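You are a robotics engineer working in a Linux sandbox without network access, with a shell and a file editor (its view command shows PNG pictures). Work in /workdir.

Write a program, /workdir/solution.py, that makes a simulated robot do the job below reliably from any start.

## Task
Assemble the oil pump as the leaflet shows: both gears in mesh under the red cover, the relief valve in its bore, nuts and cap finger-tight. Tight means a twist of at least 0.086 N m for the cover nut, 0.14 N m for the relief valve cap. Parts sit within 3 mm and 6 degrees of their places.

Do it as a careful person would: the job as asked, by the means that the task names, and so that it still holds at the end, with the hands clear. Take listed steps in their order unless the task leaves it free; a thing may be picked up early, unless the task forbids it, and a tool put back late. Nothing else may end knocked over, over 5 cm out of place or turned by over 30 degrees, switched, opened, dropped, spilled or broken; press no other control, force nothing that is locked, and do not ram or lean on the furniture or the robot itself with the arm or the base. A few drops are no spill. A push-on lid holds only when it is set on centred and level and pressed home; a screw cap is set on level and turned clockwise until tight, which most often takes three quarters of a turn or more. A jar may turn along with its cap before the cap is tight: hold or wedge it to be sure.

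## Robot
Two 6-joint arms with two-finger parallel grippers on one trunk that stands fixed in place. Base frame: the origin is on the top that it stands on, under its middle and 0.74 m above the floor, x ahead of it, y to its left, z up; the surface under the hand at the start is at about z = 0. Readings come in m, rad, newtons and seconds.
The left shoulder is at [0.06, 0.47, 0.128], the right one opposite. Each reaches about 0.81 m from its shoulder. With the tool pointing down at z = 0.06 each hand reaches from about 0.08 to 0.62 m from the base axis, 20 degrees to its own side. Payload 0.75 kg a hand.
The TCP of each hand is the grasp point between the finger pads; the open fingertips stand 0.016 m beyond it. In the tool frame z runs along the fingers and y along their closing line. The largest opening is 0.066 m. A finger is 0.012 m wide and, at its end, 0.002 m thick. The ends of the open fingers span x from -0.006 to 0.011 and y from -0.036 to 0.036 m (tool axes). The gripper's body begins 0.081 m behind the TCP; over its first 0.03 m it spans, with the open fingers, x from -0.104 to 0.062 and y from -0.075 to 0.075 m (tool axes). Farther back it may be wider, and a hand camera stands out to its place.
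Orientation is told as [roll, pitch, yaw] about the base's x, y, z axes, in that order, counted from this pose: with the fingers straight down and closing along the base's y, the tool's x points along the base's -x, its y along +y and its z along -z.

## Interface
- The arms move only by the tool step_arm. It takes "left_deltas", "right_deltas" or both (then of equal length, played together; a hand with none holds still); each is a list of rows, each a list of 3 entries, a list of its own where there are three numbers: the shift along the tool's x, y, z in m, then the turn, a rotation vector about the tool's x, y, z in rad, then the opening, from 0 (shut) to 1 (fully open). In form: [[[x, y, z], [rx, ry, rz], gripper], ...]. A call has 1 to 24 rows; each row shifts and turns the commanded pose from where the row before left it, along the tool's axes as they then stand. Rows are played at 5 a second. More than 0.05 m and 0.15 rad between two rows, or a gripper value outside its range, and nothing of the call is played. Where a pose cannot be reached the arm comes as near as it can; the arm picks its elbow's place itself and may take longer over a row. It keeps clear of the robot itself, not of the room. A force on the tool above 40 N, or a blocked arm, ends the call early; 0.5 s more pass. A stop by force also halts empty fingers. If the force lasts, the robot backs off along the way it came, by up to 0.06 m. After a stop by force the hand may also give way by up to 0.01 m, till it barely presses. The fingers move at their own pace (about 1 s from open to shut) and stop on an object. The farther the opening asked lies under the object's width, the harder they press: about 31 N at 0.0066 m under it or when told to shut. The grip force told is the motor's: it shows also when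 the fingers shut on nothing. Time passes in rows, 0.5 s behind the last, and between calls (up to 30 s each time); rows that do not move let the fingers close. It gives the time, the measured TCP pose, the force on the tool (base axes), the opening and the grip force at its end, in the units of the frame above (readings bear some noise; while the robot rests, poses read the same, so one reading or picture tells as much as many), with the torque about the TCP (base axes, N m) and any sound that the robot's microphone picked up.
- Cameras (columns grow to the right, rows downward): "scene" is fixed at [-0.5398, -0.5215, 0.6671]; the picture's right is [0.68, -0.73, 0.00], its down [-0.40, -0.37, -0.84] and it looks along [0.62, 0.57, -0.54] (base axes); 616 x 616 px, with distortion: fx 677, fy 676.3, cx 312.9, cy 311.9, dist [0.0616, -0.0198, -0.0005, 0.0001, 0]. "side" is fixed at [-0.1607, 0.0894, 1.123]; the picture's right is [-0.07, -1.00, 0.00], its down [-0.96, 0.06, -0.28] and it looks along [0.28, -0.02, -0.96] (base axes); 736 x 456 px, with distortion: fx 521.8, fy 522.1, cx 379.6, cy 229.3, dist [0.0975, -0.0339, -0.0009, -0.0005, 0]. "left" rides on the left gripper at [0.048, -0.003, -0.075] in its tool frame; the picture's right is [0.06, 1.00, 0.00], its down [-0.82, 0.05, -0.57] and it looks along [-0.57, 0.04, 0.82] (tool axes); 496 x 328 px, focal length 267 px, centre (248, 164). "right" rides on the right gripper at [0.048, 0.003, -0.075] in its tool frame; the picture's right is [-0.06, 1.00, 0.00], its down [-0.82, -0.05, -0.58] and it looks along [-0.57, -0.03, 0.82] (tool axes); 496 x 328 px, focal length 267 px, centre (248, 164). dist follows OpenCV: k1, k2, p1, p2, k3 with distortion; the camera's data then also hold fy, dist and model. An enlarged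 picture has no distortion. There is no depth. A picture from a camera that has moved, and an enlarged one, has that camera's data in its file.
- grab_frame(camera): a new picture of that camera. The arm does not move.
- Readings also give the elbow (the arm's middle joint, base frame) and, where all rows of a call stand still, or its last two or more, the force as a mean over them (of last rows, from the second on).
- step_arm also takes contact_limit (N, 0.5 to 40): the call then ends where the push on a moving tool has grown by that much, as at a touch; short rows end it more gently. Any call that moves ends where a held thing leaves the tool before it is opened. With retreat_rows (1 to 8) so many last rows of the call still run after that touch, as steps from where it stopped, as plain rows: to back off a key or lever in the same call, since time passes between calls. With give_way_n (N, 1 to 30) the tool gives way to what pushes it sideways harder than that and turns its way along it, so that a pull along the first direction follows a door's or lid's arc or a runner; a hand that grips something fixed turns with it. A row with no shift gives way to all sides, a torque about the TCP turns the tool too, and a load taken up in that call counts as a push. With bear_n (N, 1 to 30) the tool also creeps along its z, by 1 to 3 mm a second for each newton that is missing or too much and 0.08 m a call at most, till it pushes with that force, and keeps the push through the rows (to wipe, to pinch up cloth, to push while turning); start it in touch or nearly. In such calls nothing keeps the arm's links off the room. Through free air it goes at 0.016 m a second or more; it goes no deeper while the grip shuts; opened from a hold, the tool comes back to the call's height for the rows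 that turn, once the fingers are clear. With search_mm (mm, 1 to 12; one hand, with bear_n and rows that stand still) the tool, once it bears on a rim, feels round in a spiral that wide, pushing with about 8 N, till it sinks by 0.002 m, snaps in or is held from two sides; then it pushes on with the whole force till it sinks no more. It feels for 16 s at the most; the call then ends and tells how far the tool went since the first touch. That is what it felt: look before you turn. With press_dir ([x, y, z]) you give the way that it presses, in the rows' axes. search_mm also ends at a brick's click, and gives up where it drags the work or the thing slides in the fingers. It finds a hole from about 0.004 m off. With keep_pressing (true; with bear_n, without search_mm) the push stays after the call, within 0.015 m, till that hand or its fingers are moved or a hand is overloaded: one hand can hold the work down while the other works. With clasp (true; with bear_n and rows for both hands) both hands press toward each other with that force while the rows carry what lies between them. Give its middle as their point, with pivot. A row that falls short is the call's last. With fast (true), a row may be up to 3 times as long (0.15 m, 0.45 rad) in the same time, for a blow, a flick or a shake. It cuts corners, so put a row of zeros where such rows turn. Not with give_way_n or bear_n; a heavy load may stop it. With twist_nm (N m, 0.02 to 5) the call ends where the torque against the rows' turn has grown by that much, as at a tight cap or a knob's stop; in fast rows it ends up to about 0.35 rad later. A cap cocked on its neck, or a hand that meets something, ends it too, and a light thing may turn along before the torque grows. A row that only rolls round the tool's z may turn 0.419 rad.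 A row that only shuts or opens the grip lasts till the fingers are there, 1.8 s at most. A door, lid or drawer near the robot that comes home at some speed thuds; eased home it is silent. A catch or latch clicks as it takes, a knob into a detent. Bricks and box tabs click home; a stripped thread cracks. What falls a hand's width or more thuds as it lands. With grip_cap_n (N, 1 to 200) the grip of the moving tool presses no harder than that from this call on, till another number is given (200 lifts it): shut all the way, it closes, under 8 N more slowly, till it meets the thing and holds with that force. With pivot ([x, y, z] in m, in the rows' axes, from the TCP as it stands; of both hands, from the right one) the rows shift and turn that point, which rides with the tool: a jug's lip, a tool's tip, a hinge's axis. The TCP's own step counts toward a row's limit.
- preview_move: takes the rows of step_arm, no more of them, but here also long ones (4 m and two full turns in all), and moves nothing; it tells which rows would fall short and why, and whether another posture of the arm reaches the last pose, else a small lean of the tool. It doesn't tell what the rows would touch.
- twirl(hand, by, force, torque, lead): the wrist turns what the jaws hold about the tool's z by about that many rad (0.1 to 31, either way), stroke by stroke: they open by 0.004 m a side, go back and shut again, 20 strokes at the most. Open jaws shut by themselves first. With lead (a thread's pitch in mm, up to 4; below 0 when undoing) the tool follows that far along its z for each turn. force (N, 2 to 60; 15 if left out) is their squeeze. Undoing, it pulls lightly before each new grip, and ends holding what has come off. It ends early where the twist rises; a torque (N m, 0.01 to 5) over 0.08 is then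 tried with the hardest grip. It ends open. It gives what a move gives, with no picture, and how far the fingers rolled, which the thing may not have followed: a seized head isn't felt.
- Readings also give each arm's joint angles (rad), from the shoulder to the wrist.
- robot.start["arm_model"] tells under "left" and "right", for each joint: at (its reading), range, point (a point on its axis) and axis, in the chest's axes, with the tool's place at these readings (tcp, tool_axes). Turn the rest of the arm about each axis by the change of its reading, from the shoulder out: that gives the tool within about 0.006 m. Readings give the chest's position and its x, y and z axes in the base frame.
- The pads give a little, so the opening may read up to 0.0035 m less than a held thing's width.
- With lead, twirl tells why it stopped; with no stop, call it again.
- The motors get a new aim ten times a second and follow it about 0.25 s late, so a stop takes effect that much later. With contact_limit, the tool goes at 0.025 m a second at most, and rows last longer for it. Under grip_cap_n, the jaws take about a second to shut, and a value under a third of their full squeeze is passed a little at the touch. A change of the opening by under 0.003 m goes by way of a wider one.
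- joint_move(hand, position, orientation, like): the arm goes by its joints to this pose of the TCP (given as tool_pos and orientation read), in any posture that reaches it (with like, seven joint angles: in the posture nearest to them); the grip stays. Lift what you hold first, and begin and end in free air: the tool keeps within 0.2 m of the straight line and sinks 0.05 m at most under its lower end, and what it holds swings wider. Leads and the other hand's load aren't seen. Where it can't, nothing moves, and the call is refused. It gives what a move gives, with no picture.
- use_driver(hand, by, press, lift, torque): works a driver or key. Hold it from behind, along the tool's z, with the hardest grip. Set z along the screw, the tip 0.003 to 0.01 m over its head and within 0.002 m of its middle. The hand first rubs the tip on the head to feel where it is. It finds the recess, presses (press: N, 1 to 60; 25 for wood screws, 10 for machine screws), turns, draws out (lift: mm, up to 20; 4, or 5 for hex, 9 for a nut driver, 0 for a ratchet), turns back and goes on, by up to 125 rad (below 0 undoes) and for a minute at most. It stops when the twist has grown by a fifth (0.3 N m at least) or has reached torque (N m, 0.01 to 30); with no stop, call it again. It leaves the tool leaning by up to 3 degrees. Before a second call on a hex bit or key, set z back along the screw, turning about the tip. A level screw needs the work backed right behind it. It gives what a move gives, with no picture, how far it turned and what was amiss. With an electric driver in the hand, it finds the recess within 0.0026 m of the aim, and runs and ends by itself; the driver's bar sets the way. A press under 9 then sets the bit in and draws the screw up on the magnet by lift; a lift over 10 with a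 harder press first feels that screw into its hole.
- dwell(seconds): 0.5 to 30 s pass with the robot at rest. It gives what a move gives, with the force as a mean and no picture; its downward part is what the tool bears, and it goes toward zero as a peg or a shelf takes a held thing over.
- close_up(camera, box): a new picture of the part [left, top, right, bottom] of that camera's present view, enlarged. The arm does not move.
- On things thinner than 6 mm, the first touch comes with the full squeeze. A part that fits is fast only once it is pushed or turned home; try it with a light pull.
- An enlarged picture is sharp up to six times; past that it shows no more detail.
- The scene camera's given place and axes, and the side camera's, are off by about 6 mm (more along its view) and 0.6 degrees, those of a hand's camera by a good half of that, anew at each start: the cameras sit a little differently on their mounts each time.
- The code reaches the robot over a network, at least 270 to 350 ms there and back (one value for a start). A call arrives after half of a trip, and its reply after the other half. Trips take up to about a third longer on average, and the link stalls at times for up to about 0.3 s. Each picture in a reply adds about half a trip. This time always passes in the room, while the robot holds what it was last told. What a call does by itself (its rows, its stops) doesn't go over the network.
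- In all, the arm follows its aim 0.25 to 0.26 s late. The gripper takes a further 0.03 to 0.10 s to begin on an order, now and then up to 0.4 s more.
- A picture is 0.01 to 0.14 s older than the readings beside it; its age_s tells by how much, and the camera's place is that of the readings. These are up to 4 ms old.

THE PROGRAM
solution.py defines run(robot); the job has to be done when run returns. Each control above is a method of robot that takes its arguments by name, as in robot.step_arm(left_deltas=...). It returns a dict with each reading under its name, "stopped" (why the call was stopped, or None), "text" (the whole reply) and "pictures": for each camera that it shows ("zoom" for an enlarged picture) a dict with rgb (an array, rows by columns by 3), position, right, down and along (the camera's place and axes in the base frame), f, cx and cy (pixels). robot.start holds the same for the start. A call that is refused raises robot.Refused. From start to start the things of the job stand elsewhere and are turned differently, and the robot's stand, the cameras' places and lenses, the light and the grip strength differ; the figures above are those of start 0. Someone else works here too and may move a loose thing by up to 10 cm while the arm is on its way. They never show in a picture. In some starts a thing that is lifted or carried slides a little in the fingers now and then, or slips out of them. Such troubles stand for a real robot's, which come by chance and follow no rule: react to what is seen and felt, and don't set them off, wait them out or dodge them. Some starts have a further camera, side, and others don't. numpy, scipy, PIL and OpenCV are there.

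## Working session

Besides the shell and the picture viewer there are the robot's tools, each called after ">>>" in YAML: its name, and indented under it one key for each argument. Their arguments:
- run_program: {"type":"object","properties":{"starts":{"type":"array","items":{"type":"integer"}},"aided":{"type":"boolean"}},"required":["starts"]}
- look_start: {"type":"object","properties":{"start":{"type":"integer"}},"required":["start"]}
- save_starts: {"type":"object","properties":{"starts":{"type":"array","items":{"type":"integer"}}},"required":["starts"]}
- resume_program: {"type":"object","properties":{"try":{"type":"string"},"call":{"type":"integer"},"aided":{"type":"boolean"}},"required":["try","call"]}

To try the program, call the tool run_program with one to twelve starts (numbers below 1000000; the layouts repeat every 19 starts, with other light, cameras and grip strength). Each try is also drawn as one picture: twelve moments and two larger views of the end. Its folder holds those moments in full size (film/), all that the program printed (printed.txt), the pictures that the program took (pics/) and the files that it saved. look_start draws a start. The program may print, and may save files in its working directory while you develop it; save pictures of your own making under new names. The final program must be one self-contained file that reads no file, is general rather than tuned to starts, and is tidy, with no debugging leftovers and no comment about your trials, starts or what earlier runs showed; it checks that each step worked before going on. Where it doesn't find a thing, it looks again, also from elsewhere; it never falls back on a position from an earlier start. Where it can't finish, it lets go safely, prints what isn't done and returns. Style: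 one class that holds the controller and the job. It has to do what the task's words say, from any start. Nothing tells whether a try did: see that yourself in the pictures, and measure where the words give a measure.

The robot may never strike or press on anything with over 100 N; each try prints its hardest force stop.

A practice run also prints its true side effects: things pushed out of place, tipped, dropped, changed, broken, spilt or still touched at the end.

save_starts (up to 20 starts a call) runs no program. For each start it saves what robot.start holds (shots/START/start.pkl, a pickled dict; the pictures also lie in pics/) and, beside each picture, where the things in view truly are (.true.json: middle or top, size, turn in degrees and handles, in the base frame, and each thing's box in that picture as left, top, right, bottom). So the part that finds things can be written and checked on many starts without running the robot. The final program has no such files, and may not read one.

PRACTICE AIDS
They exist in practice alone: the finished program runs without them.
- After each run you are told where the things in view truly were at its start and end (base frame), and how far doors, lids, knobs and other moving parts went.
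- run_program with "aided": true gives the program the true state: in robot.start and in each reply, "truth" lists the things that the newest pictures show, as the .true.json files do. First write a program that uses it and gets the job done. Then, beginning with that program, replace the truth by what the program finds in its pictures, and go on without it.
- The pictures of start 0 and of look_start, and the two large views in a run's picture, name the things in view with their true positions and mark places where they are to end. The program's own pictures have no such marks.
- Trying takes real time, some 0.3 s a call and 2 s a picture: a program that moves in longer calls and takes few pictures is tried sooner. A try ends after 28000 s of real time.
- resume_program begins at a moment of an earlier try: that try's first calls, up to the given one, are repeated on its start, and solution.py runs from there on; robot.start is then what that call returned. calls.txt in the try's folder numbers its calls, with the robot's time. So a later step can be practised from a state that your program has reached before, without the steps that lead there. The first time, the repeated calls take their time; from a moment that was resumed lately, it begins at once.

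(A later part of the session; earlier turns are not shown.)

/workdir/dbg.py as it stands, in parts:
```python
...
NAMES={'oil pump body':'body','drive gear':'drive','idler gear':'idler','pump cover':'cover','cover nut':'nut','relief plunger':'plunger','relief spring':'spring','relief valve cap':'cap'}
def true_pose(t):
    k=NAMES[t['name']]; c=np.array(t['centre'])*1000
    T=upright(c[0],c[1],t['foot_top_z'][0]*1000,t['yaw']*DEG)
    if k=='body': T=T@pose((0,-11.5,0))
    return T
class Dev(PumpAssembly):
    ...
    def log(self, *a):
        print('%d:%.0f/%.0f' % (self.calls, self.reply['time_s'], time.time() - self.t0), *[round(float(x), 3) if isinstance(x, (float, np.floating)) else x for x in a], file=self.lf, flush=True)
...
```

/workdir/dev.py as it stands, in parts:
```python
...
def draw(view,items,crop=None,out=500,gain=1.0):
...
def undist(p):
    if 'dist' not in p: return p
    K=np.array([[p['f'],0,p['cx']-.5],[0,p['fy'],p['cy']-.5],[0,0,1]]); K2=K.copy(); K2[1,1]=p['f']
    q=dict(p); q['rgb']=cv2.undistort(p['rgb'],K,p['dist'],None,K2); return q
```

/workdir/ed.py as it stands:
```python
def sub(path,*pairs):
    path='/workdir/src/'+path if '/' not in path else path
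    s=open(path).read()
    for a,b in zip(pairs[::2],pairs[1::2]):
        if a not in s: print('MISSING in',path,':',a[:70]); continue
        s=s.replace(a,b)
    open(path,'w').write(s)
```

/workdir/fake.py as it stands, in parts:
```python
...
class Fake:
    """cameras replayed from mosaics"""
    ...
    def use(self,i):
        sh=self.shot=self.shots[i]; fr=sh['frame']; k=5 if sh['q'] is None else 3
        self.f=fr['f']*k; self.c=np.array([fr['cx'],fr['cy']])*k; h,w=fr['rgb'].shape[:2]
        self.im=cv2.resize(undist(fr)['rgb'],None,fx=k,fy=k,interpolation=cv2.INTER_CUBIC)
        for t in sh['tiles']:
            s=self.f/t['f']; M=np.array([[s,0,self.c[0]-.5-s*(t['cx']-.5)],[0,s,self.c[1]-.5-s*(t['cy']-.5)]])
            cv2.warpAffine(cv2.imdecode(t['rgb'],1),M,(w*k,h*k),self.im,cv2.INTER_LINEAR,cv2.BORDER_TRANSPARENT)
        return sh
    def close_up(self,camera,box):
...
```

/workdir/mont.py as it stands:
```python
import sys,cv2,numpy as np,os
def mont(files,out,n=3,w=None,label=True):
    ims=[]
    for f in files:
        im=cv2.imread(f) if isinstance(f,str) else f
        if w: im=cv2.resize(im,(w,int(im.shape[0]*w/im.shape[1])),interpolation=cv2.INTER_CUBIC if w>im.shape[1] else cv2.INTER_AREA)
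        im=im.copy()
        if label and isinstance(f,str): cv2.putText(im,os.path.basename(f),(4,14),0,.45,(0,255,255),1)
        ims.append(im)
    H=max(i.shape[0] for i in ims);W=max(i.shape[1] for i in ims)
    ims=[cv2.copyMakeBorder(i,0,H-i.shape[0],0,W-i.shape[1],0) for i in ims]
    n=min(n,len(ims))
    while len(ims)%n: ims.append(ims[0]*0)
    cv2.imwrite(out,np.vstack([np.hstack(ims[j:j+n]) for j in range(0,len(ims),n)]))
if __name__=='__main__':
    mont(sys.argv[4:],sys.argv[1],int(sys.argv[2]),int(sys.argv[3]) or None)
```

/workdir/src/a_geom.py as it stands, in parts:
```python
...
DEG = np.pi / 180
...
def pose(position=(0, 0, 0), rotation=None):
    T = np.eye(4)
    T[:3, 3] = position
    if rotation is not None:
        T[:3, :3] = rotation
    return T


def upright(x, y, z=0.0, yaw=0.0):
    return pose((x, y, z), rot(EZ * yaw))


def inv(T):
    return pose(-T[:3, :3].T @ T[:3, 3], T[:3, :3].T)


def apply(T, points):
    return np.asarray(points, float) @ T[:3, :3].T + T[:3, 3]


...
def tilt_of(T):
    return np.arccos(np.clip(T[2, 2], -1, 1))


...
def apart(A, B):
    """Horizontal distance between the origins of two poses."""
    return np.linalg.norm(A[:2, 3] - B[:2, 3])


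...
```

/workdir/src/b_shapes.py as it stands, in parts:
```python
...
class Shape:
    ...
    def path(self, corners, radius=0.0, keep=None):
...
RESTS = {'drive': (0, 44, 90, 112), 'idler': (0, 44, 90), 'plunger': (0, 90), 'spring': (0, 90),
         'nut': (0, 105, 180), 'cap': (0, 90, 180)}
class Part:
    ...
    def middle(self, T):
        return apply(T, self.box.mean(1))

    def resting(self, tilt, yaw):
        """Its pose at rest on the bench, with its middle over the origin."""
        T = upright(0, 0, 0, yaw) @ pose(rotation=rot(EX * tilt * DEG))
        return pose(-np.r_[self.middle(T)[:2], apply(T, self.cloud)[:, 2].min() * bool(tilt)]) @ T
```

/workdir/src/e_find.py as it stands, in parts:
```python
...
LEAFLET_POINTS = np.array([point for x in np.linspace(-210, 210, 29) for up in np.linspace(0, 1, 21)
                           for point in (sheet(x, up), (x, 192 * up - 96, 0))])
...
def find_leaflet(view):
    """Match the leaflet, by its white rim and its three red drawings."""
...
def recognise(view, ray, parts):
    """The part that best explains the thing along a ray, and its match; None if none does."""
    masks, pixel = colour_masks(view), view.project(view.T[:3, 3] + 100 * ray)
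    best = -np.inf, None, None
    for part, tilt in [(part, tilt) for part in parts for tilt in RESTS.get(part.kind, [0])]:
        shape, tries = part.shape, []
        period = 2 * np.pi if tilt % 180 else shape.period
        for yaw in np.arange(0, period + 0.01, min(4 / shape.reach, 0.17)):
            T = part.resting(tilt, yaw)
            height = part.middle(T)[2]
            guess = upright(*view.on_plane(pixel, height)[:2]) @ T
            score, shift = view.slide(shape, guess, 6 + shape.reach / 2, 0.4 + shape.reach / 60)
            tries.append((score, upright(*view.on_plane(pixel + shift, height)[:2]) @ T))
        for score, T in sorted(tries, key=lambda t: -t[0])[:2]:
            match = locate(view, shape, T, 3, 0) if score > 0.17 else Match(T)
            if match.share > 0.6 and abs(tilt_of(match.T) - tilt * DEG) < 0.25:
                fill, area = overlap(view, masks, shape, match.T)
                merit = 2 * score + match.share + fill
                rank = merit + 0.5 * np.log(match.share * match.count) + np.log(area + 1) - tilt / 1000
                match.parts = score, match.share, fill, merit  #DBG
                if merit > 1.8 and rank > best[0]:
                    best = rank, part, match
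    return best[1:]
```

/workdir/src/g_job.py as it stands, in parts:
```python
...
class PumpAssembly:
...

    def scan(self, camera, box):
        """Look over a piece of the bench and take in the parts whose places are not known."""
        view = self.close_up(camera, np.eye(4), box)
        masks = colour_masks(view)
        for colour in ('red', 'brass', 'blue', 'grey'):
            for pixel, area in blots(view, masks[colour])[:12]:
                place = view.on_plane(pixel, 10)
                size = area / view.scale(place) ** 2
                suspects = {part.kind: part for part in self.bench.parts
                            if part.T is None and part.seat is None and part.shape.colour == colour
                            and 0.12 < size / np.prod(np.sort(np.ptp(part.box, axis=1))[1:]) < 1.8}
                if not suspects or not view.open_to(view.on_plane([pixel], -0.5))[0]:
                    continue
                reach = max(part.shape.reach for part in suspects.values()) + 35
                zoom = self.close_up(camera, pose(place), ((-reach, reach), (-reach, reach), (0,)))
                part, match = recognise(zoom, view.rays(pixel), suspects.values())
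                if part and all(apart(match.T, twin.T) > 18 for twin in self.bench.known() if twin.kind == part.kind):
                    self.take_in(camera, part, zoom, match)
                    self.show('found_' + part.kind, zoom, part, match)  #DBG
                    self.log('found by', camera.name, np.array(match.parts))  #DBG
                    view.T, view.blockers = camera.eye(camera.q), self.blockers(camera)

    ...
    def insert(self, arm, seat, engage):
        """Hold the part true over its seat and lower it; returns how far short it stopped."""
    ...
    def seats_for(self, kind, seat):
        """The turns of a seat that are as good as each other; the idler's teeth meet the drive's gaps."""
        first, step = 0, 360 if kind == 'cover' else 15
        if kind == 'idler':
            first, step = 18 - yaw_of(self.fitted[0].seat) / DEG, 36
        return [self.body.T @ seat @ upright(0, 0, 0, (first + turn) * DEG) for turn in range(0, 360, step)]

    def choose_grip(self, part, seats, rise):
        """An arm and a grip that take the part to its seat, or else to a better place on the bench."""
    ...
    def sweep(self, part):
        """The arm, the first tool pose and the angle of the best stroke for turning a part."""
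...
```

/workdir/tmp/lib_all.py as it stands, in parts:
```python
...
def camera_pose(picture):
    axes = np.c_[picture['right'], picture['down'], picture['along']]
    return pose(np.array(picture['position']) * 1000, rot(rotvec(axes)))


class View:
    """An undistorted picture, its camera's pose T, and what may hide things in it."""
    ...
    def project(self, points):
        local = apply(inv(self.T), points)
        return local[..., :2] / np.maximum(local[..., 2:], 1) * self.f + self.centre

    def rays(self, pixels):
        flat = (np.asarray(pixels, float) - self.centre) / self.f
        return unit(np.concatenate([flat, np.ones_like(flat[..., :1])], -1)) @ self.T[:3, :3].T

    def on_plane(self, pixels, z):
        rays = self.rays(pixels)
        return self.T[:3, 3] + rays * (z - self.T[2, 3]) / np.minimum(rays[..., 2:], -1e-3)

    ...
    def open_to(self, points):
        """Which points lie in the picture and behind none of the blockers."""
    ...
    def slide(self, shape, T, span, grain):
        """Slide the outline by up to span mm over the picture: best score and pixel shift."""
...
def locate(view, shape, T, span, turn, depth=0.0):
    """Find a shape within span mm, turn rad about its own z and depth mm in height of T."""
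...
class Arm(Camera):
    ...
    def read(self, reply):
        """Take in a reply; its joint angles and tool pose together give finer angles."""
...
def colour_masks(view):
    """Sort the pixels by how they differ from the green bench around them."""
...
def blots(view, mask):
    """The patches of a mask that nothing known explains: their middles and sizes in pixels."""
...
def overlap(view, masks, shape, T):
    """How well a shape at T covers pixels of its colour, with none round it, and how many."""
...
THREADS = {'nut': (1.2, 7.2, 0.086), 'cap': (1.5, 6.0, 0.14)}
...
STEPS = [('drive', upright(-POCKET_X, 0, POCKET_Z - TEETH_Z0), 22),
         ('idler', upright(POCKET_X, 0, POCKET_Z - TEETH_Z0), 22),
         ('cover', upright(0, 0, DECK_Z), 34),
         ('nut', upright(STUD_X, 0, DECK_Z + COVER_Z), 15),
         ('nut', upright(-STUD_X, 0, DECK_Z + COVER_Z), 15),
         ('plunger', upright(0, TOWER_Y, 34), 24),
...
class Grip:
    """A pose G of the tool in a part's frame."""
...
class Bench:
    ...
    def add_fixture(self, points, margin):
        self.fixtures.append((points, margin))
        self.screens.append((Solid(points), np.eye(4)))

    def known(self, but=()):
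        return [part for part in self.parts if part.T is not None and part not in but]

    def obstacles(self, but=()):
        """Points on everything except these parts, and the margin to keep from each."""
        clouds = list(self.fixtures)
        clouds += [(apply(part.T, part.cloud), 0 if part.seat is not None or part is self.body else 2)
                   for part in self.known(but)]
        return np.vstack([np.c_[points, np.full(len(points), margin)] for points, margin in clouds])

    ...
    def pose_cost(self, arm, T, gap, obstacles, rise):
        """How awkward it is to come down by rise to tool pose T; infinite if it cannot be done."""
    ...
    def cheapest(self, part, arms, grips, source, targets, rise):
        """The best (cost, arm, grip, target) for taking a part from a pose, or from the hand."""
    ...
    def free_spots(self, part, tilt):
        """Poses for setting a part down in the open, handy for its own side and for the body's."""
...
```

```bash
cd /workdir && cat > t11.py <<'E'
from fake import *
exec(open('dbg.py').read()); os.chdir('tmp/w0'); ims=[]
for s,i,k,ks in((500000,0,'drive',('drive','idler')),(999999,1,'drive',('drive','idler')),(999999,0,'cap',('cap',)),(999999,0,'nut',('nut',)),(54321,0,'spring',('spring',))):
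    r=Fake(s); j=Dev(r); sh=r.use(i); [a.read(sh['reply']) for a in j.arms]; cam=j.watchers[i]
    for t in r.truth:
        if NAMES[t['name']]!=k: continue
        P=np.array(t['centre'])*1000; view=j.close_up(cam,pose(P),((-56,56),(-56,56),(0,))); masks=colour_masks(view)
        bl=blots(view,masks['thing']); pixel=min(bl,key=lambda b:np.linalg.norm(b[0]-view.project(P)))[0]
        for part in map(Part,ks):
          for tilt in([90] if k=='drive' else RESTS[k][::2]):
            shape,tries=part.shape,[]; period = 2 * np.pi if tilt % 180 else shape.period
            for yaw in np.arange(0, period + 0.01, min(4 / shape.reach, 0.17)):
                T = part.resting(tilt, yaw); height = part.middle(T)[2]
                score, shift = view.slide(shape, upright(*view.on_plane(pixel, height)[:2]) @ T, 6 + shape.reach / 2, 0.4 + shape.reach / 60)
                tries.append((score, upright(*view.on_plane(pixel + shift, height)[:2]) @ T))
            for score, T in sorted(tries, key=lambda t: -t[0])[:2 if part.kind=='drive' else 1]:
                m=locate(view,shape,T,3,0); print(s,part.kind,tilt,np.array([score,m.share,m.count,*overlap(view,masks,shape,m.T),tilt_of(m.T)/DEG]))
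                ims.append(draw(view,[(shape,m.T)],40,300,1.4))
mont(ims,'/workdir/tmp/a.jpg',6)
E
python3 t11.py
```

```text
500000 drive 90 [    0.25     0.56   797.       0.96 18179.      88.64]
500000 drive 90 [   0.25    0.39  798.      0.33 9751.     90.84]
500000 idler 90 [    0.33     0.74   613.       0.9  15425.      91.57]
999999 drive 90 [    0.27     0.64   778.       0.99 15625.      89.76]
999999 drive 90 [    0.25     0.37   777.       0.9  14436.      89.11]
999999 idler 90 [    0.3      0.72   654.       0.93 14080.      90.6 ]
999999 cap 0 [   0.38    0.83  384.      0.82 4140.      0.65]
999999 cap 180 [   0.33    0.75  304.      0.81 4221.    179.81]
999999 nut 0 [   0.56    0.86  420.      0.83 1150.      0.58]
999999 nut 180 [   0.66    1.    292.      0.83 1168.    178.02]
999999 nut 0 [   0.57    0.9   404.      0.89 1270.      0.75]
999999 nut 180 [   0.62    1.    261.      0.89 1294.    168.4 ]
54321 spring 0 [  0.69   1.   246.     0.43  54.     0.63]
```

View /workdir/tmp/a.jpg

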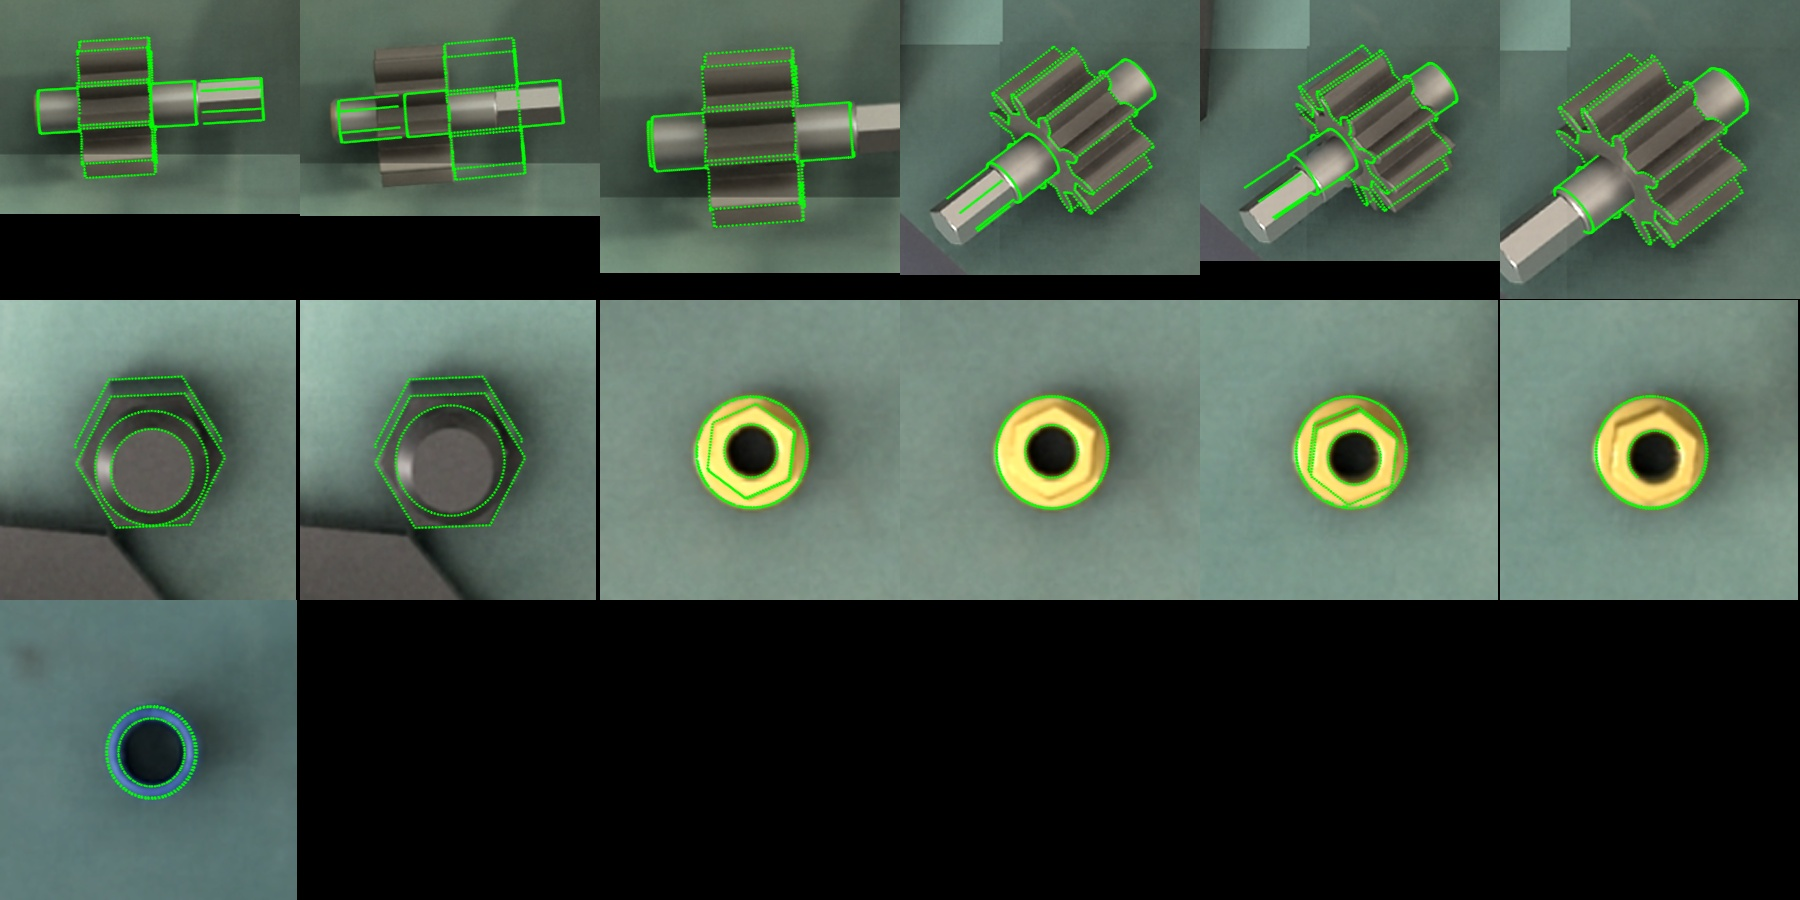

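```bash
cd /workdir && cat > tmp/e.py <<'E'
import sys; sys.path.insert(0,'/workdir')
from ed import sub
sub('e_find.py','locate(view, shape, T, 3, 0) if score','locate(view, shape, T, 3, 1.3 if tilt else 0) if score','match.share > 0.6 and','match.share > 0.57 and',
'merit + 0.5 * np.log(match.share * match.count) + np.log(area + 1) - tilt / 1000','merit + np.log(match.share * match.count * (area + 1) ** 2) - tilt / 600','if merit > 1.8 and','if merit > 1.8 and score > 0.2 and')
sub('g_job.py','''                suspects = {part.kind: part for part in self.bench.parts
                            if part.T is None and part.seat is None and part.shape.colour == colour
                            and 0.12 < size / np.prod(np.sort(np.ptp(part.box, axis=1))[1:]) < 1.8}
                if not suspects or not view.open_to(view.on_plane([pixel], -0.5))[0]:
                    continue
                reach = max(part.shape.reach for part in suspects.values()) + 35
                zoom = self.close_up(camera, pose(place), ((-reach, reach), (-reach, reach), (0,)))
                part, match = recognise(zoom, view.rays(pixel), suspects.values())
                if part and all(apart(match.T, twin.T) > 18 for twin in self.bench.known() if twin.kind == part.kind):
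''','''                suspects = [part for part in self.loose_parts() if part.shape.colour == colour
                            and 0.12 < size / np.prod(np.sort(np.ptp(part.box, axis=1))[1:]) < 1.8]
                if all(part.T is not None for part in suspects) or not view.open_to(view.on_plane([pixel], -0.5))[0]:
                    continue
                reach = max(part.shape.reach for part in suspects) + 35
                zoom = self.close_up(camera, pose(place), ((-reach, reach), (-reach, reach), (0,)))
                like, match = recognise(zoom, view.rays(pixel), {part.kind: part for part in suspects}.values())
                if like:
                    part = min((part for part in suspects if part.kind == like.kind),
                               key=lambda part: 20 if part.T is None else apart(part.T, match.T))
''','''    def scan(self, camera, box):''','''    def loose_parts(self):
        return [part for part in self.bench.parts if part.seat is None and all(arm.held is not part for arm in self.arms)]

    def scan(self, camera, box):''')
E
python3 tmp/e.py
cat > t12.py <<'E'
from dev import *
exec(open('dbg.py').read()); os.chdir('tmp/w0')
class R: pass
def layout(s):
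    r=R(); r.start=pickle.load(open(f'/workdir/shots/{s}/start.pkl','rb')); j=Dev(r); d={}
    for c in('side','scene'):
        for t in json.load(open(f'/workdir/shots/{s}/pics/000_{c}.true.json'))['things']:
            if t['name'] in NAMES: d[(t['name'],tuple(t['centre']))]=t
    for t in d.values():
        p=next(p for p in j.bench.parts if p.T is None and p.kind==NAMES[t['name']]); p.T=true_pose(t)
        if t['tilt']: p.T=upright(*p.T[:2,3])@p.resting({46:44}.get(t['tilt'],t['tilt']),{8:2.6,10:-1.6,15:-1.5,17:1.5}[s])
    p=undist(r.start['pictures']['side']); j.bench.add_fixture(apply(find_leaflet(View(p,camera_pose(p))).T,LEAFLET_POINTS),18)
    return j
if __name__=='__main__':
  for s in list(range(19))[int(sys.argv[1])::2]:
    j=layout(s); out=[]; t0=time.time()
    for kind,seat,engage in STEPS:
        part=next(p for p in j.bench.parts if p.kind==kind and p not in j.fitted); o=kind[:3]+':'
        try:
          for n in range(4):
            seats=j.seats_for(kind,seat); a,g=j.choose_grip(part,seats,engage+27); gs=[Grip(g.G,g.width)]
            c0=j.bench.pose_cost(a,part.T@g.G,g.wide,j.bench.obstacles([part]),30)
            c,_,_,T=j.bench.cheapest(part,[a],gs,None,seats if g.G[2,2]<-.9 else [],engage+20)
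            o+=a.name[0].upper()+('/%d'%round(180-tilt_of(g.G)/DEG) if g.G[2,2]>-.999 else '')
            if T is not None: o+='(%d,%d)'%(c0,c); break
            for tilt in RESTS.get(kind,[0]):
                c,_,_,T=j.bench.cheapest(part,[a],gs,None,j.bench.free_spots(part,tilt),35)
                if T is not None: break
            part.T=T; o+='>%d,%d,%d>'%(*T[:2,3],tilt)
          part.T=T; part.seat=inv(j.body.T)@T; j.fitted.append(part)
          if kind in THREADS: a,T,st=j.sweep(part); o+=a.name[0]+'%d'%round(st/DEG)
        except Setback as e: o+=' FAIL '+str(e); part.seat=seat; part.T=j.body.T@seat; j.fitted.append(part)
        out.append(o)
    print(s,round(time.time()-t0),*out,flush=True)
E
export OMP_NUM_THREADS=1 OPENBLAS_NUM_THREADS=1; (timeout 570 python3 t12.py 0 > tmp/o0 2>&1 &  timeout 570 python3 t12.py 1 > tmp/o1 2>&1; wait); cat tmp/o0 tmp/o1 | sort -n
```

```text
0 2 dri:L(5,14) idl:L(5,7) cov:L(7,19) nut:R(5,11)l240 nut:R(10,8)r240 plu:R/15(16,11) spr:R(5,1) cap:R(5,1)r240
1 5 dri:L>80,100,0>R/15(13,3) idl:L>79,100,0>R/15(14,10) cov:R/15(14,37) nut:R/15(10,13)r240 nut:R/15(35,11)r240 plu:R/15(6,115) spr:R/15(5,107) cap:R/15(5,116)r180
2 2 dri:R(5,4) idl:L(5,4) cov:L(7,16) nut:R(11,17)l240 nut:R(5,8)r240 plu:R(6,7) spr:R(5,1) cap:R(12,0)r240
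3 4 dri:R(13,4) idl:L/15>100,59,0>R(13,5) cov:L>160,100,0>R/15(15,14) nut:R/15(55,9)r240 nut:R/15(39,8)r240 plu:R(6,6) spr:R(5,0) cap:R(11,7)r240
4 4 dri:R/15(16,3) idl:L>180,40,0>R/15(7,3) cov:L>80,140,0>R/15(18,18) nut:R/15(6,9)r240 nut:R(9,10)r240 plu:R/15(8,26) spr:R/15(5,19) cap:R/15(5,28)r240
5 1 dri:L(5,4) idl:L(5,5) cov:L(5,15) nut:R(5,10)l240 nut:R/15(10,18)l240 plu:R(5,11) spr:R(9,5) cap:R(5,5)l240
6 2 dri:R(13,3) idl:R(17,6) cov:L/15(10,24) nut:R/15(5,11)r240 nut:R(5,8)r240 plu:R/15(5,11) spr:R(5,1) cap:R(5,1)r240
7 2 dri:L(9,3) idl:L(5,6) cov:L/15(5,7) nut:R(5,15)l240 nut:L(8,8)l240 plu:R/15(7,23) spr:L(28,1) cap:L/15(12,3)l240
8 2 dri:R(8,5) idl:R(5,4) cov:R(5,20) nut:L(5,16)l60 nut:L/15(5,9)l240 plu:R(12,6) spr:L(5,10) cap:L(5,10)r240
9 3 dri:L>119,20,0>R(7,4) idl:R/15(15,3) cov:L/15>160,120,0>R/15(18,14) nut:R(5,9)r240 nut:R(5,9)r240 plu:R(5,9) spr:R/15(5,1) cap:R(5,3)r240
10 2 dri:L/37>219,300,0>L(5,3) idl:L(5,6) cov:L(6,13) nut:R(16,8)r240 nut:R/15(5,19)l240 plu:R/15(5,17) spr:R(5,12) cap:R/15(53,5)l240
11 2 dri:L/15(5,12) idl:R(10,4) cov:L/15(5,13) nut:R(5,8)r240 nut:R(5,10)r240 plu:R(16,6) spr:R/15(5,0) cap:R(5,0)r240
12 2 dri:L(5,7) idl:L(5,7) cov:L/15(5,18) nut:R(5,14)l240 nut:R(5,9)r240 plu:L(5,6) spr:R(13,9) cap:R(6,9)l240
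13 2 dri:R(10,3) idl:L/15(5,13) cov:L/15(5,26) nut:R(16,11)r240 nut:R(19,8)r240 plu:R/15(19,11) spr:R(18,1) cap:R(5,1)r240
14 2 dri:R(7,5) idl:R(20,3) cov:L/15(31,25) nut:R/15(5,7)r240 nut:R(8,10)r240 plu:R(8,8) spr:R/15(5,0) cap:R(5,2)r240
15 2 dri:L/48>240,200,0>L(5,4) idl:L(5,5) cov:L/15(5,15) nut:L(10,10)l240 nut:L(25,8)l240 plu:L(13,8) spr:R/15(5,13) cap:R/15(7,13)l240
16 2 dri:R(6,4) idl:R/15(5,3) cov:R(5,15) nut:L(5,15)r240 nut:L(5,19)r240 plu:R(26,6) spr:L/15(15,8) cap:L/15(5,8)r240
17 4 dri: FAIL no hand can take the drive idl:L/15>160,40,0>R(11,5) cov:L>180,120,0>R/15(19,14) nut: FAIL no hand can take the nut nut:R/15(10,8)r240 plu:R(5,6) spr:R(18,0) cap:R(14,0)r240
18 2 dri:L(7,6) idl:L/15(13,3) cov:L/15(44,17) nut:R>180,0,0>L(6,8)l240 nut:R/15(6,18)l240 plu:L/15(14,11) spr:R/15(5,16) cap:R/15(30,24)l240
```

```bash
cd /workdir && export OMP_NUM_THREADS=1 OPENBLAS_NUM_THREADS=1; (timeout 570 python3 t10.py 0 > tmp/o0 2>&1 &  timeout 570 python3 t10.py 1 > tmp/o1 2>&1; wait); cat tmp/o0 tmp/o1 | sed "s/'//g" | grep -E "WRONG|side|rror"
```

```text
2003 side 14 30 err 7 missing [] 
500000 side 21 41 err 10 missing [] 
500000 right 11 16 err 26 missing 6 WRONG [(cap, 26, 0)]
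100000 side 13 26 err 6 missing [] 
100000 scene 22 50 err 5 missing [idler] WRONG [(nut, 5, 107)]
818 side 12 17 err 9 missing [] 
999999 side 21 30 err 8 missing [] 
12345 side 14 25 err 10 missing [] 
333333 side 14 25 err 4 missing [] 
54321 side 14 26 err 5 missing [spring] 
250001 side 14 27 err 6 missing [] 
250001 right 14 18 err 238 missing 7 WRONG [(body, 31, 0), (cap, 238, 88)]
17 side 16 29 err 8 missing [valve rack] 
7777 side 23 29 err 7 missing [] 
4242 side 13 26 err 10 missing [] 
```

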